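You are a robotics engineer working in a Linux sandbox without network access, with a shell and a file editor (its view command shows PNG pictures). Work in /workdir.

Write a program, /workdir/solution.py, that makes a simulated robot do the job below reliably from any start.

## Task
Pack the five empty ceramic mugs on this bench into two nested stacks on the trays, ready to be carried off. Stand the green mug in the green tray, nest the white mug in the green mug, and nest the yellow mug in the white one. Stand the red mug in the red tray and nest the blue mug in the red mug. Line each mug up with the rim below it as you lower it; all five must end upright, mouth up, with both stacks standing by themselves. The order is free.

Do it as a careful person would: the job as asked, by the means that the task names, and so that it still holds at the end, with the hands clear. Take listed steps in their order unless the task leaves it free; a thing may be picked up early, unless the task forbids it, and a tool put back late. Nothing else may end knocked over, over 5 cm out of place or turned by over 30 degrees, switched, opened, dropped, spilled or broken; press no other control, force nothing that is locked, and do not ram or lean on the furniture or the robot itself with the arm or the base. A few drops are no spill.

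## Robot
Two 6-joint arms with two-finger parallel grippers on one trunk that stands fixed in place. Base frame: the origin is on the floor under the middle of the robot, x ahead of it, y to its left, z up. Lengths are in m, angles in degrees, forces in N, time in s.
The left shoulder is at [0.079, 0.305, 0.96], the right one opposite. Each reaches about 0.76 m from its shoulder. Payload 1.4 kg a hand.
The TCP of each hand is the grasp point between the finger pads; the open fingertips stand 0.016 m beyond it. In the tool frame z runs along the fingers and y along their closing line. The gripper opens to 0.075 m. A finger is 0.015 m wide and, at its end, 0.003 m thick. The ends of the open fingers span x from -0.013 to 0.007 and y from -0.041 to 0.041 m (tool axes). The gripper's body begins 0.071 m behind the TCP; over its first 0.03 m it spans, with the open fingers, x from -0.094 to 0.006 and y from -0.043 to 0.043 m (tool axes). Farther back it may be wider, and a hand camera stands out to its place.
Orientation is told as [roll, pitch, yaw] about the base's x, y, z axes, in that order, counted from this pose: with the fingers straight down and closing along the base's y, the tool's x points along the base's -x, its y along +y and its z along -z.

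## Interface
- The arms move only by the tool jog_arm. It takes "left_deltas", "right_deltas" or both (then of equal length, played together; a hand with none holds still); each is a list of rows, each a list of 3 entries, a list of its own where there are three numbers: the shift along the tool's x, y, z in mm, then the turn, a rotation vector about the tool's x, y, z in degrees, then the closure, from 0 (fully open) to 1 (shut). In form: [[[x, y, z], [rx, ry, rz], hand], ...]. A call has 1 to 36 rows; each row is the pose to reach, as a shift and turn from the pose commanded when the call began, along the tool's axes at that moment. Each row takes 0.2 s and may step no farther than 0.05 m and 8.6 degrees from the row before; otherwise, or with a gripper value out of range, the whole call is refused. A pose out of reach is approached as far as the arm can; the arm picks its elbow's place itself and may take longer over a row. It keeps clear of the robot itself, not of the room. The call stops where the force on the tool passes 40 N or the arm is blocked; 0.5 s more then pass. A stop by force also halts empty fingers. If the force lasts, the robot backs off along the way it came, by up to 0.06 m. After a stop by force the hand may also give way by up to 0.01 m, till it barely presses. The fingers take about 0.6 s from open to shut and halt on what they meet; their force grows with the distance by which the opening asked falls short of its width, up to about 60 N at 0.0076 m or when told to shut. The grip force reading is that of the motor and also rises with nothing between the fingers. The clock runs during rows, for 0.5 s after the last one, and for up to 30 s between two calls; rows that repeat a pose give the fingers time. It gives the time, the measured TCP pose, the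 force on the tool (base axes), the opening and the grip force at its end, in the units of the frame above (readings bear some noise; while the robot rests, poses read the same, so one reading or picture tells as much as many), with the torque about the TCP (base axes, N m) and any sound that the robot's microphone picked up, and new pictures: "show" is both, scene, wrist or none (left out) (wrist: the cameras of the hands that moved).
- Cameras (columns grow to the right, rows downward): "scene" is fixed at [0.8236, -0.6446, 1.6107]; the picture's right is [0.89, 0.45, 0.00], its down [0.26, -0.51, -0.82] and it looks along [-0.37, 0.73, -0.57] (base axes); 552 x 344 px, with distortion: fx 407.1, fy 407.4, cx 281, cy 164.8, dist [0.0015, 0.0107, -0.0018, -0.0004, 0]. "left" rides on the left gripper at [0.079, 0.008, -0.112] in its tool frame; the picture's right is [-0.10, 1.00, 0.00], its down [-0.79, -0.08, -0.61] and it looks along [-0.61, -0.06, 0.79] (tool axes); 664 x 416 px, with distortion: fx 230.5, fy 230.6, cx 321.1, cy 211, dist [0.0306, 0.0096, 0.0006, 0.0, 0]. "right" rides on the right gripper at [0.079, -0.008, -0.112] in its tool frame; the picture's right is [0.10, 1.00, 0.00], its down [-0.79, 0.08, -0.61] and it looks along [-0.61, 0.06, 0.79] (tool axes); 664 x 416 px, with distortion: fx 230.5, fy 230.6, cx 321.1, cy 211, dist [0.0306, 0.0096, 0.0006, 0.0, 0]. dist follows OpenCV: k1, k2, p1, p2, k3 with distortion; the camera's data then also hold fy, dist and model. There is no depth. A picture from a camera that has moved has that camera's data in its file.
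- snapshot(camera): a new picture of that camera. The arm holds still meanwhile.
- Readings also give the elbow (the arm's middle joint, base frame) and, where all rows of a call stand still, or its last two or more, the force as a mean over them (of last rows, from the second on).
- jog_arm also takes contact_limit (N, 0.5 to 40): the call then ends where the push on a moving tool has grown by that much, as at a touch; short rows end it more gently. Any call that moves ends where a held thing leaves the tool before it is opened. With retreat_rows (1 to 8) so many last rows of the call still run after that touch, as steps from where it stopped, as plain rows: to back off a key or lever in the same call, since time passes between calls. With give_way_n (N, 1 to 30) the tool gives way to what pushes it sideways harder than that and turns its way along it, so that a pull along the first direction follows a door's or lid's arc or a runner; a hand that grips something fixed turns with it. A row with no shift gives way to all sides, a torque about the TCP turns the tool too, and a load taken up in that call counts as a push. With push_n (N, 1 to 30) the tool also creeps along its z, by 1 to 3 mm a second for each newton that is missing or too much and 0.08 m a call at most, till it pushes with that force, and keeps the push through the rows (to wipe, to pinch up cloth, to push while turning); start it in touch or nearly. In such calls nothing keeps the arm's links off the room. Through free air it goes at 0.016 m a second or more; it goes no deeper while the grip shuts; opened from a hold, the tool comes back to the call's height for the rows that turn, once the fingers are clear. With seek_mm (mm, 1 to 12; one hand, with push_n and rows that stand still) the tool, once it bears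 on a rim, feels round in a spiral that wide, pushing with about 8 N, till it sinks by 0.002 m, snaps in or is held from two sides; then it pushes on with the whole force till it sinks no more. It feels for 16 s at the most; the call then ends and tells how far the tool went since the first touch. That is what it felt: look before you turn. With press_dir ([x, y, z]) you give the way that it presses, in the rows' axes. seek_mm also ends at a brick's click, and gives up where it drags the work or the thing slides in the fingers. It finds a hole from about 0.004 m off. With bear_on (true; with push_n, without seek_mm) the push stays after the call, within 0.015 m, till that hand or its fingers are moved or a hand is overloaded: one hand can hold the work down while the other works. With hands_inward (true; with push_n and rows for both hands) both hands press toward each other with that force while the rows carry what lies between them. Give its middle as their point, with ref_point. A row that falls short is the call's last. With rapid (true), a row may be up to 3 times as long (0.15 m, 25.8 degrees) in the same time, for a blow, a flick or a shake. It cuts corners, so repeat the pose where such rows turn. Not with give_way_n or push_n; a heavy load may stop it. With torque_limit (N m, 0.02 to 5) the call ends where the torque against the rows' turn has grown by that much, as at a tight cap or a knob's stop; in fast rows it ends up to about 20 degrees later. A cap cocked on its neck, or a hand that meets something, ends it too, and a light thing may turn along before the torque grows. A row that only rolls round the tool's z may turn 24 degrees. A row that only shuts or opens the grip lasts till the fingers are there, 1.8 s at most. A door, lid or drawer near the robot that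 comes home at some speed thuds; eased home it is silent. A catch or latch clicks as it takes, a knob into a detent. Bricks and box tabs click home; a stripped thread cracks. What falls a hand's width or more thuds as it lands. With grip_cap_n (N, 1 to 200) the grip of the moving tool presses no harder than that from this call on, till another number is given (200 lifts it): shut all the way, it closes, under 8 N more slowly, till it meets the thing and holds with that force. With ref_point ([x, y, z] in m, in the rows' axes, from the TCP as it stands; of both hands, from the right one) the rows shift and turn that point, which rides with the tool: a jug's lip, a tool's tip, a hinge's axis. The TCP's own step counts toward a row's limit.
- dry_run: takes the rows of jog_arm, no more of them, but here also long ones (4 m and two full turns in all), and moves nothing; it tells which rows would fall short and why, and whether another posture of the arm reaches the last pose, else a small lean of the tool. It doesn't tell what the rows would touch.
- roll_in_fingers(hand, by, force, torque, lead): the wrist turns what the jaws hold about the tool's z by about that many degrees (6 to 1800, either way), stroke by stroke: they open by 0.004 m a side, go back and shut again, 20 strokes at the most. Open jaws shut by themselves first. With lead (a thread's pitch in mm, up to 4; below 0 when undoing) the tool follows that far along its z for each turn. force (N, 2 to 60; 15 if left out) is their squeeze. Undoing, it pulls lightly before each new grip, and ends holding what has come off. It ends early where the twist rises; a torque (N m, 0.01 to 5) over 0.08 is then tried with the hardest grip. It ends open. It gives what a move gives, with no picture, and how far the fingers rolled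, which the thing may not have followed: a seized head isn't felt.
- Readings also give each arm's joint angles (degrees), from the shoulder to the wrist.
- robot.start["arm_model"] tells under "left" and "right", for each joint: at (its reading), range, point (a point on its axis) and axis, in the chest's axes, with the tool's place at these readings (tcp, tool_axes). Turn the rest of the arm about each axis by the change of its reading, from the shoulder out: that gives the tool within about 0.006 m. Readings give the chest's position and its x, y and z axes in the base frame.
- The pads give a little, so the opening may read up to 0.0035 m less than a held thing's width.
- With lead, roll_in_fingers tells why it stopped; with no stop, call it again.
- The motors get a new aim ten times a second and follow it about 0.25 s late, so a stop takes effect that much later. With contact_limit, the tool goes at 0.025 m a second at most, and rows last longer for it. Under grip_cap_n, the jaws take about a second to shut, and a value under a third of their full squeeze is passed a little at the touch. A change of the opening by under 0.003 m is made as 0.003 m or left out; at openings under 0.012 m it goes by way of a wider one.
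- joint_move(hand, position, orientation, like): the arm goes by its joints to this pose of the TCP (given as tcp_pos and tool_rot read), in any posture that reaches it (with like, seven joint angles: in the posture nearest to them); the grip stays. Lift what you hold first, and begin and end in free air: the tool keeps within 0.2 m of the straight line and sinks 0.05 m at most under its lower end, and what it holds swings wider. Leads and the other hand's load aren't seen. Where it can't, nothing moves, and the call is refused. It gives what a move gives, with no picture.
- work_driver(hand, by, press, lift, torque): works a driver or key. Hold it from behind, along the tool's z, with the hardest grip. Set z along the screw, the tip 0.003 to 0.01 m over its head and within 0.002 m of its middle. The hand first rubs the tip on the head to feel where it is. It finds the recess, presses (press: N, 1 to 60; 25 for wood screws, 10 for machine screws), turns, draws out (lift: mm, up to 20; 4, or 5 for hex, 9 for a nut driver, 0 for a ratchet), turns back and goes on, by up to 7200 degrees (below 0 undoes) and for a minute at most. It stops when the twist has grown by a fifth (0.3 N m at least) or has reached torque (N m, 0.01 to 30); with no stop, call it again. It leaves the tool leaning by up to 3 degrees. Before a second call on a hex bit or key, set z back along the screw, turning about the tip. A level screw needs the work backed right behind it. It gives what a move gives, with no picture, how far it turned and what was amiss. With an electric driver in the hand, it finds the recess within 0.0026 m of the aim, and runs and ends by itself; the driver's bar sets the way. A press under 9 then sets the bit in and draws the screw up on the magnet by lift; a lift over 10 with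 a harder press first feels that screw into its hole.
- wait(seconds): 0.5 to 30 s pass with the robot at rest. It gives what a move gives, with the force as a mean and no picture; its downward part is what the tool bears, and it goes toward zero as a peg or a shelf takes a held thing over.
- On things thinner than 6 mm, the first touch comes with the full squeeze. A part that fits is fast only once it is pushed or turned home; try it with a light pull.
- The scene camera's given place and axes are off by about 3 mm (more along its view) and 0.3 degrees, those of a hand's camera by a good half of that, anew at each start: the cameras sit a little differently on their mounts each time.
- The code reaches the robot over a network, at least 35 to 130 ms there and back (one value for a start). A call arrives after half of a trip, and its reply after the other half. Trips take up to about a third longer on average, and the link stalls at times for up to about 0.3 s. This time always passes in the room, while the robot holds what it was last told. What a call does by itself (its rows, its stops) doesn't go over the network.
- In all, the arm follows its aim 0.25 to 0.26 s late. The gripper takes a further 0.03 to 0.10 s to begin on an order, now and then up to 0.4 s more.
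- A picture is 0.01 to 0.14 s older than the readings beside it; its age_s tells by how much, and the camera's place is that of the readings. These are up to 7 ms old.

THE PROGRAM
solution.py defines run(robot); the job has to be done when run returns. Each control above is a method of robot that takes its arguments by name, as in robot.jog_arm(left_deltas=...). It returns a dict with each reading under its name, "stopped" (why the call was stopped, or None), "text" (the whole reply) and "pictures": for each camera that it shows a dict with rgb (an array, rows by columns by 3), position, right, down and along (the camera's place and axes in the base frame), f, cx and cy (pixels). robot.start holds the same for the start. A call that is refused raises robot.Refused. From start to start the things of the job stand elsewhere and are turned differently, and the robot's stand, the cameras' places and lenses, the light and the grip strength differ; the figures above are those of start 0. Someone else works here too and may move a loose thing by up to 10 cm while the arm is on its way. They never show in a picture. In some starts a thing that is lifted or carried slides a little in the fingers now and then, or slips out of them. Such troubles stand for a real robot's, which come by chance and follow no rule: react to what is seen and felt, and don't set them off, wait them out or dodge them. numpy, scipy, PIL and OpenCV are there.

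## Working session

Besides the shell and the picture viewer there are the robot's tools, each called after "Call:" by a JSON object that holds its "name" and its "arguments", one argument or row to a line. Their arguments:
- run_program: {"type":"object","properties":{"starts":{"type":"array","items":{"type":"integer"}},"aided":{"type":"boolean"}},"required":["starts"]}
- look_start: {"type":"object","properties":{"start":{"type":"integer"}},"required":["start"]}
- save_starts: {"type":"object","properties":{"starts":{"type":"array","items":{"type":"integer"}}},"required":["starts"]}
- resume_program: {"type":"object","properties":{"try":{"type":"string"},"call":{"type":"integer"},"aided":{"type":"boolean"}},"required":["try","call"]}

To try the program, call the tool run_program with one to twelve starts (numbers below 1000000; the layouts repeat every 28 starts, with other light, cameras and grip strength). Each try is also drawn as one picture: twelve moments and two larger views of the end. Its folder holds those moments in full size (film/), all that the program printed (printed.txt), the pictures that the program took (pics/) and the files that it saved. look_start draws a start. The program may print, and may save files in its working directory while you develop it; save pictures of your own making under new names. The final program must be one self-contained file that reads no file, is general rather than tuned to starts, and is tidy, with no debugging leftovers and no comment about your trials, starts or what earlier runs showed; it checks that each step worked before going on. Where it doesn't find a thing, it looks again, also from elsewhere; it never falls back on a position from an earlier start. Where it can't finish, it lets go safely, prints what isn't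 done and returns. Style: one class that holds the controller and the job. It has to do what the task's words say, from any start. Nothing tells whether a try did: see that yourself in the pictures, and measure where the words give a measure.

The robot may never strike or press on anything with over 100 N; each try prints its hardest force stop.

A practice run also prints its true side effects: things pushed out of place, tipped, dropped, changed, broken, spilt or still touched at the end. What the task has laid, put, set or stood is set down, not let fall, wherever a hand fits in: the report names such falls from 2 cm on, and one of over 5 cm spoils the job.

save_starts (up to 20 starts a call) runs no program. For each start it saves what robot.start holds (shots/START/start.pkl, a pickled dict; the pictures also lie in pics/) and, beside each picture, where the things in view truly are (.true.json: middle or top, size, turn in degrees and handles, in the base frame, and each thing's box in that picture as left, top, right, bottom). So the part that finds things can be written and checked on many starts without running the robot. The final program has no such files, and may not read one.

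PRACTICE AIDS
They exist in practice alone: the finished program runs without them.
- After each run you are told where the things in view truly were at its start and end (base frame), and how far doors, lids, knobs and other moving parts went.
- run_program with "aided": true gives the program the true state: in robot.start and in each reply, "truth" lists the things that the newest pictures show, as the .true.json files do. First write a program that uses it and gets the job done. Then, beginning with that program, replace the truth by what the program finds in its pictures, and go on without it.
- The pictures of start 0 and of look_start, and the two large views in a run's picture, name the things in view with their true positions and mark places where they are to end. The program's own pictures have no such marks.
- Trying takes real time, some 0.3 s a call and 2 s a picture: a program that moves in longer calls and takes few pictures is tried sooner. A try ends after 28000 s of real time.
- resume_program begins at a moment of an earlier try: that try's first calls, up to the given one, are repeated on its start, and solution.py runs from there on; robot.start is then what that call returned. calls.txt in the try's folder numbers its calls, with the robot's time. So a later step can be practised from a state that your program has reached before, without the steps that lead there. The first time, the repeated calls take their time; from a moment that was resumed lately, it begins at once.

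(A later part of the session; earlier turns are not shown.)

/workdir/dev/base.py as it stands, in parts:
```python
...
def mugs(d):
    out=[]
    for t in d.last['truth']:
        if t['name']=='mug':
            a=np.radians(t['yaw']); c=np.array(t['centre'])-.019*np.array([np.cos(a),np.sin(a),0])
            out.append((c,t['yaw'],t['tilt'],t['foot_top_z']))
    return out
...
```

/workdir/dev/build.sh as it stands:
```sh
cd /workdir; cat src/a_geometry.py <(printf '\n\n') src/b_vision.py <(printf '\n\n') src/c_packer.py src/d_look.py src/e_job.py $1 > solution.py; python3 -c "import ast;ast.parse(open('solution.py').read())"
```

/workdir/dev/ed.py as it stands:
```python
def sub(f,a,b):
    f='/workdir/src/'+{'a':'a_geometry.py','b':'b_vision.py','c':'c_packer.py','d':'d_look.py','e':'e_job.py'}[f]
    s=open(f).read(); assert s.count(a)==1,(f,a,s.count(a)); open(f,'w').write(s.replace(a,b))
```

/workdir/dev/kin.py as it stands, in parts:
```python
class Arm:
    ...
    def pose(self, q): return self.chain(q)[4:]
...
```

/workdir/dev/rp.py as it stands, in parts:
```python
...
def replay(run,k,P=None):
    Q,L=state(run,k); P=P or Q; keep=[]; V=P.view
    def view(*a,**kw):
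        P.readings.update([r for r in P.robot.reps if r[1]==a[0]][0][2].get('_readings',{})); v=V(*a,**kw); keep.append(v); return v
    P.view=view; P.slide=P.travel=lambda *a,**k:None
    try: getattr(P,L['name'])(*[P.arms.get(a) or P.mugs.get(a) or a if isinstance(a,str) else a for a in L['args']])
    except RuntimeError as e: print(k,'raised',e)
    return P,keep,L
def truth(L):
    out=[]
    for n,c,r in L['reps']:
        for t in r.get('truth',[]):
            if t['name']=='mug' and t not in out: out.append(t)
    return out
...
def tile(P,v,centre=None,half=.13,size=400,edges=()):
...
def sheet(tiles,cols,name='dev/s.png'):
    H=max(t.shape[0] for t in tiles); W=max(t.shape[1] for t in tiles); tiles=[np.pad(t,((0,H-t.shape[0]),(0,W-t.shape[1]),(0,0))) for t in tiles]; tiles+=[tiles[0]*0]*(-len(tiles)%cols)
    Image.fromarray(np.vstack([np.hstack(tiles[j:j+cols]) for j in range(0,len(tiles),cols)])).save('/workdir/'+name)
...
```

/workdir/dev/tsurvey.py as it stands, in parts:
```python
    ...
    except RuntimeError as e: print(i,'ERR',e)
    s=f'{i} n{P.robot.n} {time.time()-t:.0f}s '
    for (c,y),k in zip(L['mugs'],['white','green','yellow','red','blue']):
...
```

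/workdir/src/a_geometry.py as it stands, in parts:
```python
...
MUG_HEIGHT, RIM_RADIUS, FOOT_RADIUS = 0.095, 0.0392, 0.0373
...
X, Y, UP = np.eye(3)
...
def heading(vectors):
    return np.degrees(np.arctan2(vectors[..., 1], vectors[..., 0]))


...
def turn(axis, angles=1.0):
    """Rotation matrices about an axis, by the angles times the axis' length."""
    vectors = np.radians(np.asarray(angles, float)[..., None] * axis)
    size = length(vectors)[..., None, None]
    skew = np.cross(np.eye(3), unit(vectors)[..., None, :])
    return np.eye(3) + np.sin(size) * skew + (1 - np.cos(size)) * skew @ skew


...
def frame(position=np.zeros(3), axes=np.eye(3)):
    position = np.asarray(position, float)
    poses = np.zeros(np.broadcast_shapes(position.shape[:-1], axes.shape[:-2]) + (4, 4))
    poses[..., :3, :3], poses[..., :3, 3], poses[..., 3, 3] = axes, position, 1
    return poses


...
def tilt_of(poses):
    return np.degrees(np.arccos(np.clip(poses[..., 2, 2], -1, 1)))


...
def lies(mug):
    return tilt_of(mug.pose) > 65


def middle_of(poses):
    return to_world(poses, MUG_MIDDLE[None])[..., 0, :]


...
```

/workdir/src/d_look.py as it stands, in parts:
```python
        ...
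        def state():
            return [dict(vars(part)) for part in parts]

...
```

```bash
cd /workdir && ls runs/041_start129; cat runs/041_start129/printed.txt; head -150 runs/041_start129/log.txt | cut -c1-220
```

```text
calls.txt
exp.txt
film
film.png
log.txt
looks.pkl
pics
printed.txt
solution.py
Setback with the blue mug: it has slipped out of the fingers
Setback with the blue mug: there is no free path
Setback with the blue mug: there is no free path
Setback with the blue mug: there is no room to take it
Setback with the blue mug: there is no room to take it
Setback with the blue mug: its place cannot be reached
Not in place: green mug, white mug, yellow mug, blue mug
  7 survey#0 14s g108/150 w93/156 y143/206 r186/226 b159/216
  7 advance red
 10  look#1 3s
 14  look#2 2s
 14  pick right handle pitch 65 at [46.6 -0.2] yaw -78 to [73.5  5.4] yaw -146
 18   look#3 2s red~20mm/1° held w13.8 tilt1.5 z20 e93/115 pitch64
 21  look#4 2s red~148mm/45° held w13.8 tilt1.7 z46 e56/78 pitch65
 24  look#5 2s red~131mm/23° held w13.8 tilt1.7 z57 e51/85 pitch66
 24  set_down 
 28   lower 
 30   let_go 
 34   look#6 1s
 34 advance blue
 37  look#7 4s blue~67mm/6°
 40  look#8 1s
 46  look#9 2s
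 50  pick right rim pitch 55 at [ 67.7 -23.3] yaw 177 to [ 51.  -22.6] yaw -171
 54   look#10 4s blue~19mm/0° held w9.5 tilt0.4 z18 e48/85 pitch54
 57  look#11 3s blue~159mm/12° held w8.4 tilt1.0 z19 e27/71 pitch53
 57  set_down 
 60   lower 
 62   let_go 
 66   look#12 1s blue~7mm/6°
 66 advance blue
 69  look#13 3s
 73  look#14 4s
 73  pick right handle pitch 80 at [ 51.6 -22.1] yaw -177 to [73.9  5.7] yaw -152
 77   look#15 4s blue~11mm/2° held w13.4 tilt1.8 z9 e56/114 pitch80
   STOP 78 stopped in row 14 (right hand): the held thing left the tool; the commanded pose is now the measured one
     ! advance it has slipped out of the fingers
 79 empty_hand 
 79 empty_hand 
 87 review#16 21s g102/150 w96/154 y138/203 r124/234P b126/216F97
 87 advance blue
 91  look#17 9s
 94  look#18 9s
 98  look#19 12s blue~22mm/168°
103  look#20 12s
107  look#21 10s blue~23mm/1°
112  look#22 13s
116  look#23 15s blue~25mm/165°
     ! advance there is no free path
118 empty_hand 
118 empty_hand 
124 review#24 22s g103/150 w95/154 y137/195 r125/235P b144/225F97
124 advance blue
128  look#25 10s
132  look#26 12s blue~20mm/168°
137  look#27 11s
140  look#28 12s blue~1mm/169°
     ! advance there is no free path
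140 empty_hand 
140 empty_hand 
146 review#29 25s g104/150 w91/152 y131/192 r124/235P b136/223F97
146 advance blue
150  look#30 8s blue~95mm/179°
     ! advance there is no room to take it
150 empty_hand 
150 empty_hand 
156 review#31 29s g101/150 w91/152 y137/196 r125/235P b107/190F87
156 advance blue
156  swivel 
160   look#32 10s
164   look#33 10s
167   look#34 12s
181   look#35 2s blue~8mm/2°
     ! advance there is no room to take it
181 empty_hand 
181 empty_hand 
186 review#36 7s g105/150 w94/152 y139/206 r125/234P b144/205F91
186 advance blue
186  swivel 
190   look#37 1s
194   look#38 1s
197   look#39 7s
210   look#40 4s blue~22mm/5°
     ! advance its place cannot be reached
210 empty_hand 
210 empty_hand 
215 review#41 7s g101/150 w98/154 y138/200 r125/234P b188/234F90
215 advance blue
218  look#42 2s
222  look#43 2s
222  pick right rim pitch 35 at [55.4 -6.7] yaw -115 to [51.  -6.6] yaw -168
226   look#44 2s blue~12mm/2° held w6.0 tilt89.1 z48 e87/129 pitch35
230  look#45 2s blue~55mm/93° held w6.0 tilt1.6 z17 e37/66 pitch34
230  set_down 
234   lower 
236   let_go 
240   look#46 3s
240 advance blue
243  look#47 2s
247  look#48 1s
247  pick right handle pitch 80 at [51.  -6.4] yaw -168 to [73.9  5.8] yaw -152
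251   look#49 1s blue~15mm/1° held w13.5 tilt1.4 z15 e60/115 pitch80
254  look#50 3s blue~172mm/16° held w13.5 tilt0.3 z126 e65/113 pitch80
257  look#51 2s blue~128mm/0° held w13.5 tilt0.2 z127 e76/112 pitch80 blue-seat [-2.4  1.8 32.3] t0.2
257  watch 
261  look#52 5s held w13.5 tilt1.2 z127 e114/152 pitch81 blue-seat [-4.5 -0.2 31.5] t1.2
268  look#53 2s blue~10mm/1° held w13.5 tilt0.5 z117 e105/160 pitch82 blue-seat [-1.8 -1.  22. ] t0.5
272  look#54 4s blue~11mm/1° held w13.5 tilt0.2 z106 e118/169 pitch82 blue-seat [ 0.1 -0.8 10.9] t0.2
272  lower 
277  look#55 3s blue~12mm/1° held w13.5 tilt0.3 z94 e98/135 pitch82 blue-seat [-0.8  0.  -0.7] t0.3
277  let_go 
282  look#56 3s blue-seat [-0.9  0.2 -0.9] t0.9
282 advance blue
286  look#57 2s blue-seat [-0.3  0.  -1. ] t0.7
291  look#58 3s blue-seat [ 0.4  0.8 -0.8] t0.9
295  pick right handle pitch 80 at [74.   6.1] yaw -151 to [74.  6.] yaw -152
299   look#59 4s blue~9mm/2° held w13.7 tilt1.4 z102 e66/110 pitch80 blue-seat [-4.6 -1.3  6.5] t1.4
302  look#60 1s blue~27mm/2° held w13.7 tilt0.4 z128 e86/114 pitch80 blue-seat [-0.1 -4.7 32.6] t0.4
302  watch 
306  look#61 4s held w13.7 tilt0.2 z127 e115/150 pitch80 blue-seat [-0.8 -4.8 31.6] t0.2
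313  look#62 6s blue~17mm/9° held w13.6 tilt8.9 z113 e110/171 pitch89 blue-seat [-10.8  -0.2  18. ] t8.9
317  look#63 3s blue~35mm/2° held w13.6 tilt7.4 z148 e111/160 pitch89
320  look#64 2s blue~43mm/7° held w13.6 tilt0.2 z108 e73/122 pitch87 blue-seat [ 2.1  3.6 12.9] t0.2
327  look#65 3s blue~13mm/1° held w13.6 tilt1.3 z119 e117/173 pitch89 blue-seat [-3.7 -0.1 24. ] t1.3
334  look#66 4s blue~14mm/1° held w13.6 tilt0.5 z106 e112/178 pitch89 blue-seat [ 0.4 -0.4 11. ] t0.5
341  look#67 4s blue~7mm/2° held w13.6 tilt2.7 z101 e112/173 pitch91 blue-seat [-4.4 -2.9  6. ] t2.7
346  look#68 5s held w13.5 tilt4.5 z102 e99/172 pitch96 blue-seat [-7.4 -4.2  7. ] t4.5
352  look#69 5s blue~6mm/2° held w13.5 tilt2.7 z104 e115/170 pitch98 blue-seat [-2.2 -2.   9.3] t2.7
357  look#70 2s blue~5mm/1° held w13.5 tilt1.3 z100 e116/161 pitch99 blue-seat [-1.5 -1.2  4.6] t1.3
357  lower 
362  look#71 2s blue~4mm/0° held w13.5 tilt0.9 z95 e108/148 pitch100 blue-seat [-1.1 -0.9  0.1] t0.9
362  let_go 
367  look#72 3s blue~0mm/6° blue-seat [-1.  -0.8  0. ] t1.2
367 advance blue
371  look#73 2s blue~0mm/6° blue-seat [-0.7 -0.5  0.2] t1.2
375  look#74 5s blue-seat [-0.1  0.3 -0.1] t1.0
375  pick right handle pitch 80 at [73.9  6. ] yaw -152 to [73.9  6. ] yaw -152
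379   look#75 4s blue~16mm/1° held w13.7 tilt2.2 z111 e68/110 pitch80 blue-seat [-0.9 -0.3 15.7] t2.2
382  look#76 4s blue~5mm/1° held w13.7 tilt2.1 z106 e67/111 pitch80 blue-seat [ 0.5  0.2 10.5] t2.1
382  watch 
386  look#77 3s held w13.7 tilt3.3 z105 e111/164 pitch81 blue-seat [-1.6 -1.2  9.7] t3.3
393  look#78 3s blue~15mm/3° held w13.7 tilt0.5 z119 e112/160 pitch82 blue-seat [-4.  2. 24.] t0.5
400  look#79 5s blue~17mm/1° held w13.7 tilt0.1 z103 e112/171 pitch82 blue-seat [-0.8 -0.9  7.6] t0.1
400  lower 
405  look#80 5s blue~9mm/1° held w13.7 tilt0.5 z94 e99/137 pitch82 blue-seat [-0.7 -0.2 -0.9] t0.5
406  let_go 
411  look#81 3s blue-seat [-0.9  0.1 -1.2] t0.8
411 advance blue
415  look#82 1s blue-seat [-0.4  0.7 -1.4] t0.4
421  look#83 5s blue-seat [ 0.4  0.7 -0.5] t0.6
421  pick right handle pitch 80 at [73.9  6. ] yaw -151 to [73.9  6. ] yaw -152
425   look#84 4s blue~14mm/1° held w13.4 tilt1.3 z108 e67/109 pitch79 blue-seat [-3.2 -1.5 12.7] t1.3
428  look#85 3s blue~12mm/1° held w13.4 tilt0.3 z120 e74/109 pitch78 blue-seat [-1.7 -2.4 24.7] t0.3
428  watch 
432  look#86 3s held w13.4 tilt0.6 z119 e110/148 pitch79 blue-seat [-3.2 -2.8 24.2] t0.6
439  look#87 5s blue~8mm/0° held w13.4 tilt0.7 z113 e117/166 pitch79 blue-seat [-2.   3.7 18.4] t0.7
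445  look#88 6s blue~12mm/1° held w13.4 tilt1.3 z103 e113/167 pitch80 blue-seat [-2.9 -1.7  7.6] t1.3
```

```bash
cd /workdir && bash dev/build.sh dev/hook_log.py && cat dev/rp.py && python3 dev/rp.py runs/041_start129 blue 60 16 17 18 19
```

```text
"""replay of logged looks"""
import sys,time,pickle,glob
from PIL import Image
exec(''.join(open('/workdir/src/'+f).read()+'\n' for f in('a_geometry.py','b_vision.py','c_packer.py','d_look.py','e_job.py')))
np.set_printoptions(precision=1,suppress=True,linewidth=200)
_L={}
def looks(run):
    if run not in _L: _L[run]=pickle.load(open(f'/workdir/runs/{run}/looks.pkl','rb'))
    return _L[run]
class Rb:
    def __init__(s,run,reps): s.run=run; s.reps=list(reps)
    def snapshot(s,camera):
        k=[i for i,r in enumerate(s.reps) if r[1]==camera][0]; n,c,r=s.reps[k]
        if sum(r[1]==camera for r in s.reps)>1: s.reps.pop(k)
        order=[q[0] for L in looks(s.run) for q in L['reps']]
        f=[x for x in sorted(glob.glob(f'/workdir/runs/{s.run}/pics/*.png'),key=lambda x:int(x.split('/')[-1].split('_')[0])) if '/000_' not in x][order.index(n):]
        assert c in f[0].split('/')[-1]
        return {**r,'pictures':{c:{**r['pictures'][c],'rgb':np.array(Image.open(f[0]).convert('RGB'))}}}
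def state(run,k,which='before'):
    L=looks(run)[k]; P=MugPacker.__new__(MugPacker); vars(P).update(pickle.loads(L[which])); P.robot=Rb(run,L['reps'])
    for t in [*P.mugs.values(),*P.trays.values()]:
        t.probes=globals()[t.probes]
        if hasattr(t,'outline'): t.outline=globals()[t.outline]
    P.setbacks=(RuntimeError,); P.things=[*P.trays.values(),*(P.mugs[c] for c in PAINTS)]
    if not hasattr(P,'brink'): P.brink=0 if P.spots is None else P.spots[:,0].min()-.02
    return P,L
def replay(run,k,P=None):
    Q,L=state(run,k); P=P or Q; keep=[]; V=P.view
    def view(*a,**kw):
        P.readings.update([r for r in P.robot.reps if r[1]==a[0]][0][2].get('_readings',{})); v=V(*a,**kw); keep.append(v); return v
    P.view=view; P.slide=P.travel=lambda *a,**k:None
    try: getattr(P,L['name'])(*[P.arms.get(a) or P.mugs.get(a) or a if isinstance(a,str) else a for a in L['args']])
    except RuntimeError as e: print(k,'raised',e)
    return P,keep,L
def truth(L):
    out=[]
    for n,c,r in L['reps']:
        for t in r.get('truth',[]):
            if t['name']=='mug' and t not in out: out.append(t)
    return out
def true_of(L,m):
    mid=to_world(m.pose,np.array([[0,0,.0475]]))[0]; T=truth(L)
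    if not T: return None,None
    M=[np.array(t['centre'])-.0188*toward(t['yaw']) for t in T]; i=np.argmin([length(x-mid) for x in M]); return M[i],T[i]
def tile(P,v,centre=None,half=.13,size=400,edges=()):
    if centre is None: s=1; M=np.array([[1.,0,0],[0,1,0]]); wh=v.rgb.shape[1::-1]
    else:
        p=project(v,centre); s=size/2/(v.focal[0]*half/max(to_local(v.pose,centre)[2],.1)); up=unit(project(v,centre+.01*UP)-p)
        R=np.array([[-up[1],up[0]],[-up[0],-up[1]]])*s; M=np.c_[R,size/2-R@p]; wh=(size,size)
    im=cv2.warpAffine((v.rgb**.75*255).astype(np.uint8),M,wh,flags=cv2.INTER_CUBIC)
    m=cv2.warpAffine((v.free_depth<9).astype(np.uint8),M,wh); cv2.drawContours(im,cv2.findContours(m,cv2.RETR_LIST,cv2.CHAIN_APPROX_SIMPLE)[0],-1,(0,255,255),1)
    def dots(px,c,r=1):
        for q in px: cv2.circle(im,tuple(np.clip(M@[*q,1],-9e3,9e3).round().astype(int).tolist()),r if centre is not None else 0,c,-1)
    for g in P.mugs.values():
        if g.pose is None: continue
        dots(project(v,to_world(g.pose,HANDLE)),(255,128,0))
        pts,rates,off,cl=find_edges(v,g,.001,P.hidden); px=project(v,pts) if len(pts) else np.zeros((0,2)); good=(cl>.5)&(abs(off)<.5)
        dots(px[good],(0,255,0) if g.colour!='green' else (255,255,0)); dots(px[~good],(255,0,255))
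    for t in P.trays.values():
        if t.pose is not None: dots(project(v,to_world(t.pose,WALL_POINTS)+TRAY_HEIGHT*UP),(255,255,255))
    return im
def sheet(tiles,cols,name='dev/s.png'):
    H=max(t.shape[0] for t in tiles); W=max(t.shape[1] for t in tiles); tiles=[np.pad(t,((0,H-t.shape[0]),(0,W-t.shape[1]),(0,0))) for t in tiles]; tiles+=[tiles[0]*0]*(-len(tiles)%cols)
    Image.fromarray(np.vstack([np.hstack(tiles[j:j+cols]) for j in range(0,len(tiles),cols)])).save('/workdir/'+name)
if __name__=='__main__':
    # run colour half k k k
    run,col,half=sys.argv[1:4]; tiles=[]
    for k in map(int,sys.argv[4:]):
        P,V,L=replay(run,k)
        for v in V: tiles.append(tile(P,v,None if col=='-' else origin(P.mugs[col].pose)+(.01 if origin(P.mugs[col].pose)[2]>.95 else .05)*UP,float(half))); cv2.putText(tiles[-1],str(k),(4,18),0,.6,(255,255,255),2)
    sheet(tiles,4 if col!='-' else 2)Traceback (most recent call last):
  File "/workdir/dev/rp.py", line 69, in <module>
    P,V,L=replay(run,k)
          ~~~~~~^^^^^^^
  File "/workdir/dev/rp.py", line 28, in replay
    Q,L=state(run,k); P=P or Q; keep=[]; V=P.view
        ~~~~~^^^^^^^
  File "/workdir/dev/rp.py", line 20, in state
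    L=looks(run)[k]; P=MugPacker.__new__(MugPacker); vars(P).update(pickle.loads(L[which])); P.robot=Rb(run,L['reps'])
      ~~~~~^^^^^
  File "/workdir/dev/rp.py", line 8, in looks
    if run not in _L: _L[run]=pickle.load(open(f'/workdir/runs/{run}/looks.pkl','rb'))
                                          ~~~~^^^^^^^^^^^^^^^^^^^^^^^^^^^^^^^^^^^^^^^
FileNotFoundError: [Errno 2] No such file or directory: '/workdir/runs/runs/041_start129/looks.pkl'
```

```bash
cd /workdir && python3 dev/rp.py 041_start129 blue .11 16 17 18 19 20 21 22 23
```

```text
(no output)
```

View /workdir/dev/s.png

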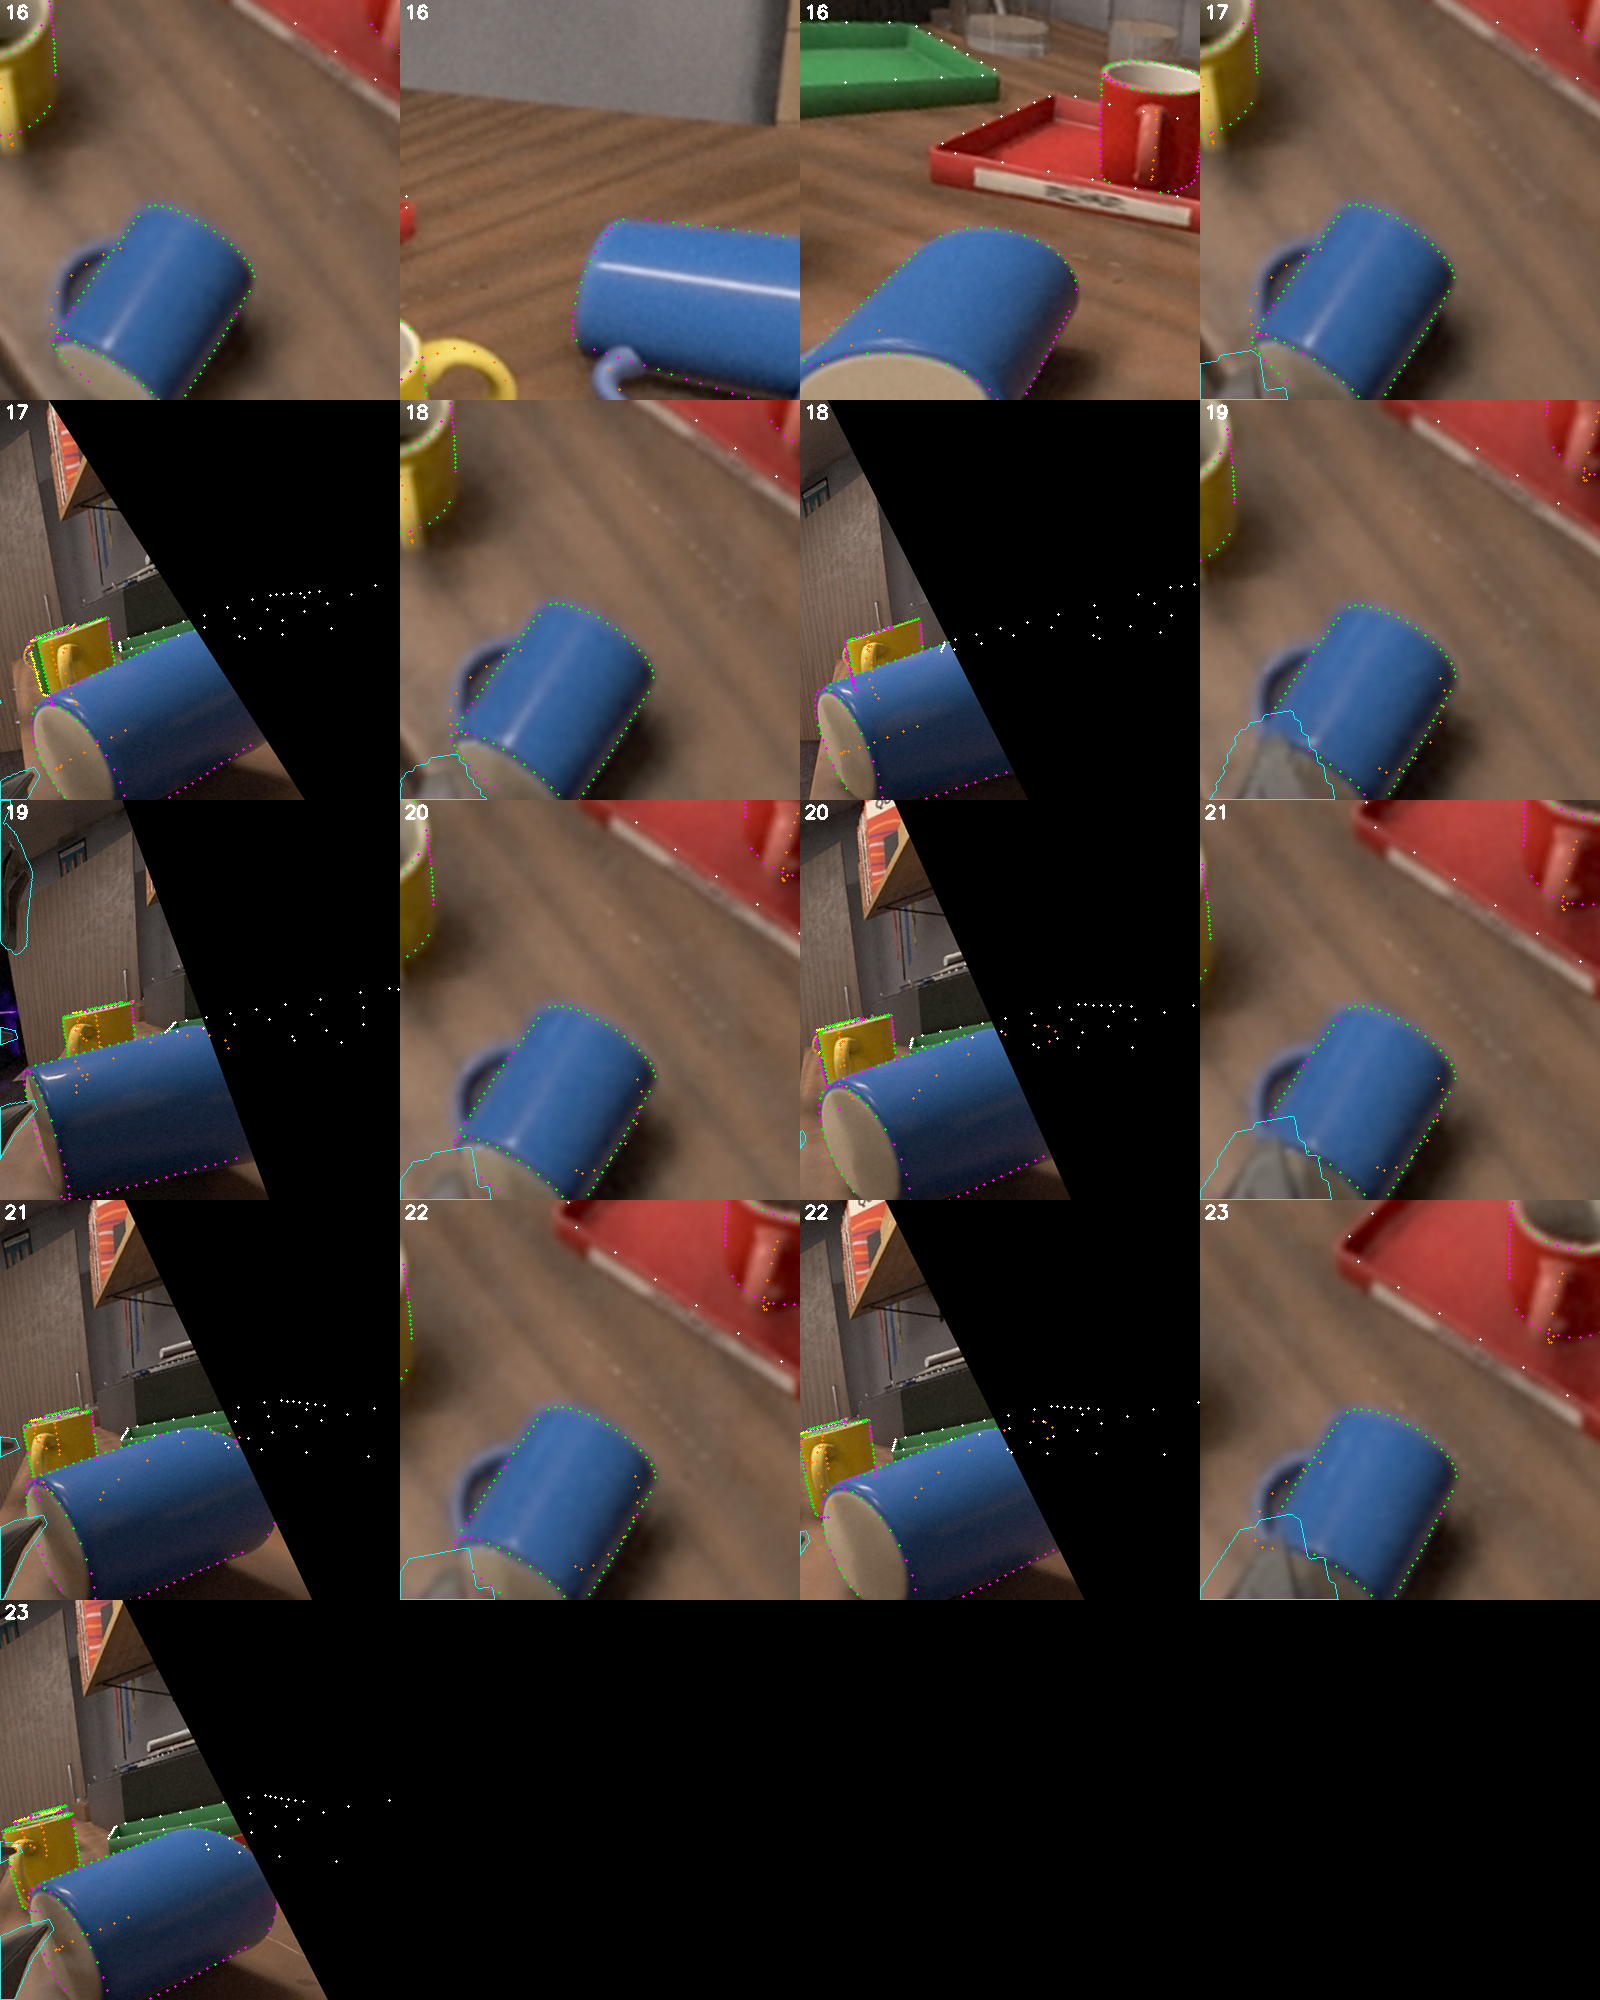

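```bash
cd /workdir && cat dev/bench.py; cat dev/par.sh; nproc; grep -l "review#.*F[6-9][0-9]\|review#.*F1[01][0-9]" runs/*/log.txt | while read f; do echo $f; grep "review#.*F\([6-9][0-9]\|1[01][0-9]\)" $f | cut -c1-140; done
```

```text
"""errors of logged looks against the truth"""
import sys; sys.path.insert(0,'/workdir/dev')
from rp import *
import os
COL=['green','white','yellow','red','blue']
_T={}
def true_track(run):
    """per look: colour -> truth entry (identified by continuity with the estimates)"""
    if run in _T: return _T[run]
    from scipy.optimize import linear_sum_assignment as lsa
    out=[]
    for k,L in enumerate(looks(run)):
        P,_=state(run,k,'after'); T=[]
        for n,c,r in L['reps'][-3:]:
            for t in r.get('truth',[]):
                if t['name']=='mug' and all(length(np.array(t['centre'])-u['centre'])>.01 for u in T): T.append(t)
        cs=[c for c in COL if P.mugs[c].pose is not None]
        if not T or not cs: out.append({}); continue
        est=np.array([to_world(P.mugs[c].pose,np.array([[.0188,0,.0475]]))[0] for c in cs])
        D=length(est[:,None]-np.array([t['centre'] for t in T]))
        i,j=lsa(D); out.append({cs[a]:T[b] for a,b in zip(i,j) if D[a,b]<.13})
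    _T[run]=out; return out
def true_mid(t):
    c=np.array(t['centre']); h=np.array(t['handles'][0])-c if t.get('handles') else None
    if t.get('tilt',0)<3 or h is None: return c-.0188*toward(t['yaw'])
    # handle point lies level with the centre in the mug's frame (about)
    return c-.0188*unit(h)
def errors(P,T):
    E={}
    for c,t in T.items():
        m=P.mugs[c]
        if m.pose is None: continue
        E[c]=(1000*(to_world(m.pose,np.array([[0,0,.0475]]))[0]-true_mid(t)),tilt_of(m.pose)-t.get('tilt',0),wrap(yaw_of(m.pose)-t['yaw']),t.get('tilt',0))
    return E
def report(run,k,P,L,T,lim=7):
    E=errors(P,T); bad=[]
    if not E: return bad
    med=np.median([e[0] for e in E.values()],0)
    for c,(d,dt,dy,t) in E.items():
        focus=L['name']!='look' or c==L['args'][0] or P.mugs[L['args'][0]].below is P.mugs[c]
        if length(d-med)>(lim if focus else 12) or abs(dt)>5 or (focus and abs(dy)>18): bad.append(f'{c[0]}{"*" if any(a.held is P.mugs[c] for a in P.arms.values()) else ""}:{length(d-med):.0f}mm t{dt:+.0f}({t}) y{dy:+.0f}')
    return bad
RUNS=sorted(r for r in os.listdir('/workdir/runs') if os.path.exists(f'/workdir/runs/{r}/looks.pkl') and r>='017')
if __name__=='__main__':
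    for run in sys.argv[1:] or RUNS:
        TT=true_track(run); s=[]
        for k,L in enumerate(looks(run)):
            P,_=state(run,k,'after'); b=report(run,k,P,L,TT[k])
            if b: s.append(f'#{k} '+' '.join(b))
        print(run,len(TT),len(s),' | '.join(s)[:520])
# par.sh script args... : two processes
s=$1; shift; printf '%s\n' "$@" | OMP_NUM_THREADS=1 OPENBLAS_NUM_THREADS=1 xargs -P 2 -n 1 python3 $s
2
runs/020_start6/log.txt
  8 review#0 17s g113/232P w139/162F90 y161/232 r39/163P b148/175P
 30 review#4 8s white~14mm/13° g116/232P w138/157F90 y158/227 r39/161P b150/176P
 54 review#8 8s white~40mm/44° g117/232P w131/146F91 y154/225 r34/156P b150/174P
runs/030_start114/log.txt
232 review#45 180s g121/202P w25/100F84 y134/201 r54/137P b104/133P
248 review#46 165s g121/201P w26/99F83 y137/202 r56/139P b105/133P
264 review#47 116s g125/204P w25/100F83 y131/202 r55/138P b104/132P
280 review#48 122s g122/202P w26/100F83 y136/202 r56/139P b104/133P
296 review#49 109s g122/204P w26/99F83 y134/203 r57/140P b104/133P
312 review#50 115s g119/202P w26/98F83 y136/202 r56/139P b105/132P
328 review#51 118s g122/204P w26/100F82 y133/201 r55/139P b104/132P
runs/030_start115/log.txt
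 52 review#9 14s g66/124 w109/158 y140/200 r116/154F90 b118/169
146 review#28 30s g130/227P w96/154F0 y135/195 r111/145F90 b101/158
runs/030_start118/log.txt
262 review#50 45s g72/178P w81/141P y128/178P r113/221P b51/94F91
runs/030_start119/log.txt
 77 review#14 13s g123/177 w132/198 y167/240 r145/246P b105/160F89
242 review#49 34s g78/185P w141/180P y153/229F2 r138/246P b108/154F89
runs/034_start124/log.txt
260 review#51 127s red~175mm/91° g50/160P w64/110P y79/104P r76/171F91 b213/242
275 review#52 158s g49/160P w62/108P y82/113P r75/175F88 b212/242
290 review#53 152s g49/155P w63/105P y92/116P r73/175F88 b211/242
305 review#54 150s g51/153P w59/104P y89/117P r72/174F88 b210/242
320 review#55 144s g50/155P w60/106P y90/118P r71/174F88 b214/242
335 review#56 121s g54/155P w57/102P y88/118P r57/157F88 b216/242
350 review#57 98s g52/155P w60/107P y86/116P r69/161F88 b211/240
runs/034_start126/log.txt
 79 review#15 18s g149/209 w115/188 y176/234 r120/216P b131/146F89
runs/035_start132/log.txt
225 review#47 22s g60/167P w165/215P y159/234F0 r102/198P b106/121F91
319 review#65 9s g78/185P w158/225P y158/232 r115/227P b96/107F90
runs/041_start129/log.txt
 87 review#16 21s g102/150 w96/154 y138/203 r124/234P b126/216F97
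124 review#24 22s g103/150 w95/154 y137/195 r125/235P b144/225F97
146 review#29 25s g104/150 w91/152 y131/192 r124/235P b136/223F97
156 review#31 29s g101/150 w91/152 y137/196 r125/235P b107/190F87
186 review#36 7s g105/150 w94/152 y139/206 r125/234P b144/205F91
215 review#41 7s g101/150 w98/154 y138/200 r125/234P b188/234F90
```

```bash
cd /workdir && grep -n "lies(" src/* && cp -r src old/src_041 && python3 - <<'E'
import sys; sys.path.insert(0,'dev')
from ed import sub
sub('a','''def lies(mug):
    return tilt_of(mug.pose) > 65
''','''def lies(pose):
    return tilt_of(pose) > 65


def end_for_end(pose):
    return pose @ frame(MUG_HEIGHT * UP, turn(X, 180))
''')
sub('d','''                yield pose
''','''                yield pose
                if lies(pose):
                    yield end_for_end(pose)  # a mug's foot is as pale as its inside
''')
sub('d','''        reverse = mug.pose @ frame(MUG_HEIGHT * UP, turn(X, 180))
        if lies(mug) and''','''        reverse = end_for_end(mug.pose)
        if lies(mug.pose) and''')
sub('e','or not lies(mug):','or not lies(mug.pose):')
sub('e','if lies(mug) and not','if lies(mug.pose) and not')
E
cat > dev/tlie.py <<'E'
import sys; sys.path.insert(0,'/workdir/dev')
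from bench import *
for a in sys.argv[1:]:
    run,k=a.split(':'); k=int(k); t=time.time()
    P,V,L=replay(run,k); Q,_=state(run,k,'after')
    for c,m in P.mugs.items():
        if m.fallen and m.pose is not None and lies(m.pose):
            mid=middle_of(m.pose); T=[x for x in truth(L) if x.get('tilt',0)>60]
            o=Q.mugs[c].pose
            print(a,c,f'{time.time()-t:.0f}s',f'{m.found:.0f}/{m.in_view} tilt {tilt_of(m.pose):.0f} axis {heading(m.pose[:3,2]):.0f} (was {heading(o[:3,2]) if o is not None else 0:.0f})',1000*mid,[ (x['tilt'],x['yaw'],x.get('centre')) for x in T][:1],flush=True)
E
bash dev/par.sh dev/tlie.py 041_start129:16 030_start115:9 030_start115:28 030_start118:50 030_start119:14 030_start119:49 034_start126:15 035_start132:47 035_start132:65 020_start6:0
```

```text
src/a_geometry.py:154:def lies(mug):
src/d_look.py:174:        if lies(mug) and count(reverse).max() > votes.max() + 0.2:
src/e_job.py:112:            if length((origin(goal) - origin(self.aim(arm)))[:2]) > 0.025 or not lies(mug):
src/e_job.py:212:        if lies(mug) and not self.plan(mug):
030_start115:9 red 22s 116/154 tilt 90 axis -93 (was -93) [ 445.3 -165.7  916.7] [(89, 177.0, [0.426, -0.157, 0.911])]
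030_start115:28 red 28s 111/145 tilt 90 axis -93 (was -93) [ 445.6 -166.1  917. ] [(89, 177.0, [0.426, -0.157, 0.911])]
041_start129:16 blue 79s 112/198 tilt 88 axis 24 (was -157) [468.4 -36.8 916.1] [(89, 114.0, [0.453, -0.023, 0.911])]
030_start119:14 blue 17s 105/160 tilt 89 axis 60 (was 60) [ 540.7 -310.1  916.5] [(89, 150.0, [0.524, -0.3, 0.911])]
030_start118:50 blue 54s 51/94 tilt 91 axis 15 (was 15) [ 491.8 -186.2  919. ] [(89, 104.0, [0.477, -0.176, 0.911])]
034_start126:15 blue 19s 130/146 tilt 89 axis -124 (was -124) [ 425.8 -390.5  917.6] [(89, 146.0, [0.416, -0.379, 0.91])]
030_start119:49 blue 47s 108/154 tilt 89 axis 60 (was 60) [ 540.4 -310.8  916.6] [(89, 150.0, [0.524, -0.3, 0.911])]
035_start132:47 blue 25s 105/121 tilt 91 axis -169 (was -169) [ 403.2 -441.1  917.2] [(90, 101.0, [0.401, -0.428, 0.91])]
035_start132:65 blue 9s 96/107 tilt 90 axis -171 (was -171) [ 403.1 -442.9  916.6] [(90, 101.0, [0.401, -0.428, 0.91])]
020_start6:0 white 19s 139/162 tilt 90 axis 6 (was 6) [517.1 329.9 918. ] [(89, 95.0, [0.521, 0.342, 0.911])]
```

```bash
cd /workdir && cat > dev/t1.py <<'E'
import sys; sys.path.insert(0,'/workdir/dev')
import rp
from rp import *
F=rp.fit_edges
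def spy(views,things,hidden):
    b=[t for t in things if t.name=='blue mug']; s=''
    if b: s=f'from {1000*middle_of(b[0].pose)} ax {heading(b[0].pose[:3,2]):.0f} t{tilt_of(b[0].pose):.0f}'
    r=F(views,things,hidden)
    if b: s+=f' to {1000*middle_of(b[0].pose)} ax {heading(b[0].pose[:3,2]):.0f} t{tilt_of(b[0].pose):.0f} {b[0].found:.0f}/{b[0].in_view}'
    print(f'{r:.0f}',s,flush=True); return r
rp.fit_edges=spy
P,V,L=replay('041_start129',16)
m=P.mugs['blue']
sheet([tile(P,v,middle_of(m.pose),.1) for v in V[:6]],3)
print(len(V))
E
python3 dev/t1.py
```

```text
331 
325 
318 
317 
329 
292 from [518.   -8.  927.5] ax 0 t0 to [519.9  -8.2 927.5] ax -49 t0 18/228
297 from [486.  -32.  927.5] ax 0 t0 to [487.  -33.7 927.5] ax 146 t0 24/226
395 from [464.6 -43.8 918.1] ax 20 t89 to [468.8 -37.6 916.5] ax 26 t88 115/198
402 from [464.6 -43.8 918.1] ax -160 t91 to [469.3 -36.5 916.7] ax -157 t97 128/218
402 from [471.4 -40.2 918.1] ax -160 t89 to [469.6 -36.4 916.6] ax -157 t97 128/218
395 from [471.4 -40.2 918.1] ax 20 t91 to [468.9 -37.6 916.5] ax 26 t88 115/198
329 from [467.5 -24.  918.1] ax 0 t89 to [469.9 -27.7 917.1] ax 7 t88 50/200
386 from [467.5 -24.  918.1] ax -180 t91 to [467.7 -35.8 918.6] ax -160 t92 121/244
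383 from [469.3 -36.5 916.7] ax 23 t83 to [468.7 -36.6 915.8] ax 24 t87 104/195
375 from [469.3 -36.5 916.7] ax 23 t83 to [468.8 -36.6 915.8] ax 24 t87 104/195
367 from [469.3 -36.5 916.7] ax 23 t83 to [468.8 -36.6 915.7] ax 24 t87 104/195
370 from [469.3 -36.5 916.7] ax 23 t83 to [468.9 -36.6 915.7] ax 24 t87 104/195
385 from [469.3 -36.5 916.7] ax 23 t83 to [468.7 -36.6 915.8] ax 24 t87 104/195
293 from [518.    0.  927.5] ax 0 t0 to [521.5   0.4 927.5] ax -26 t0 20/228
301 from [486.  -24.  927.5] ax 0 t0 to [488.3 -31.9 927.5] ax 172 t0 27/226
392 from [464.6 -31.8 918.1] ax 20 t89 to [468.7 -37.3 916.6] ax 26 t88 113/198
405 from [464.6 -31.8 918.1] ax -160 t91 to [469.2 -36.4 916.8] ax -157 t97 130/218
403 from [459.4 -40.2 918.1] ax -160 t89 to [469.  -36.5 916.9] ax -157 t97 130/218
394 from [459.4 -40.2 918.1] ax 20 t91 to [468.6 -37.3 916.6] ax 26 t89 113/198
392 from [480.4 -41.5 918.1] ax 40 t89 to [469.1 -37.3 916.4] ax 27 t88 114/198
410 from [480.4 -41.5 918.1] ax -140 t91 to [469.9 -36.5 917.1] ax -154 t94 138/220
392 from [468.7 -36.6 915.8] ax 24 t87 to [468.5 -36.7 915.9] ax 24 t88 111/197
386 from [468.7 -36.6 915.8] ax 24 t87 to [468.5 -36.7 915.9] ax 24 t88 111/196
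376 from [468.7 -36.6 915.8] ax 24 t87 to [468.5 -36.7 915.9] ax 24 t88 111/197
379 from [468.7 -36.6 915.8] ax 24 t87 to [468.5 -36.7 915.9] ax 24 t88 111/197
391 from [468.7 -36.6 915.8] ax 24 t87 to [468.5 -36.7 915.9] ax 24 t88 111/196
291 from [518.    0.  927.5] ax 0 t0 to [521.2  -0.9 927.5] ax 179 t0 18/228
299 from [486.  -24.  927.5] ax 0 t0 to [488.2 -31.6 927.5] ax -165 t0 25/226
393 from [464.6 -31.8 918.1] ax 20 t89 to [468.7 -37.2 916.5] ax 26 t88 113/198
404 from [464.6 -31.8 918.1] ax -160 t91 to [469.3 -36.3 916.8] ax -157 t97 129/218
404 from [459.4 -40.2 918.1] ax -160 t89 to [469.1 -36.4 916.9] ax -157 t97 130/218
395 from [459.4 -40.2 918.1] ax 20 t91 to [468.7 -37.3 916.5] ax 26 t88 114/198
395 from [480.4 -41.5 918.1] ax 40 t89 to [469.1 -37.2 916.3] ax 27 t88 115/198
408 from [480.4 -41.5 918.1] ax -140 t91 to [469.9 -36.4 917. ] ax -154 t94 136/219
392 from [468.5 -36.7 915.9] ax 24 t88 to [468.4 -36.8 916.1] ax 24 t88 112/198
384 from [468.5 -36.7 915.9] ax 24 t88 to [468.5 -36.8 916.1] ax 24 t88 111/198
373 from [468.5 -36.7 915.9] ax 24 t88 to [468.5 -36.8 916. ] ax 24 t88 111/198
377 from [468.5 -36.7 915.9] ax 24 t88 to [468.4 -36.8 916. ] ax 24 t88 111/198
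391 from [468.5 -36.7 915.9] ax 24 t88 to [468.5 -36.8 916.1] ax 24 t88 112/198
393 from [460.5 -36.7 915.9] ax 24 t88 to [469.  -37.  916.2] ax 26 t88 113/198
405 from [460.5 -36.7 915.9] ax -156 t92 to [469.4 -36.3 916.6] ax -157 t97 132/217
352 from [492.5 -20.7 915.9] ax 24 t88 to [485.8 -29.  917.2] ax 25 t90 74/198
395 from [492.5 -20.7 915.9] ax -156 t92 to [469.9 -36.2 916.7] ax -155 t95 126/216
334 from [428.5 -52.7 915.9] ax 24 t88 to [436.1 -51.  915.1] ax 23 t89 48/174
325 from [428.5 -52.7 915.9] ax -156 t92 to [430.6 -53.3 915.5] ax -158 t92 44/194
290 from [518.    0.  927.5] ax 0 t0 to [521.5  -1.1 927.5] ax -114 t0 18/228
298 from [486.  -24.  927.5] ax 0 t0 to [488.6 -31.8 927.5] ax 172 t0 26/226
392 from [464.6 -31.8 918.1] ax 20 t89 to [468.9 -37.  916.3] ax 26 t88 112/198
405 from [464.6 -31.8 918.1] ax -160 t91 to [469.4 -36.3 916.6] ax -157 t97 131/218
402 from [459.4 -40.2 918.1] ax -160 t89 to [469.3 -36.3 916.6] ax -157 t97 130/220
391 from [459.4 -40.2 918.1] ax 20 t91 to [468.9 -37.1 916.3] ax 26 t88 112/198
390 from [480.4 -41.5 918.1] ax 40 t89 to [469.2 -37.1 916.1] ax 27 t88 114/198
407 from [480.4 -41.5 918.1] ax -140 t91 to [470.1 -36.2 916.8] ax -154 t94 136/218
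388 from [468.5 -36.7 915.9] ax 24 t88 to [468.4 -36.8 916.1] ax 24 t88 112/198
389 from [468.5 -36.7 915.9] ax 24 t88 to [468.4 -36.8 916.1] ax 24 t88 112/198
385 from [468.5 -36.7 915.9] ax 24 t88 to [468.4 -36.8 916.1] ax 24 t88 111/198
6
```

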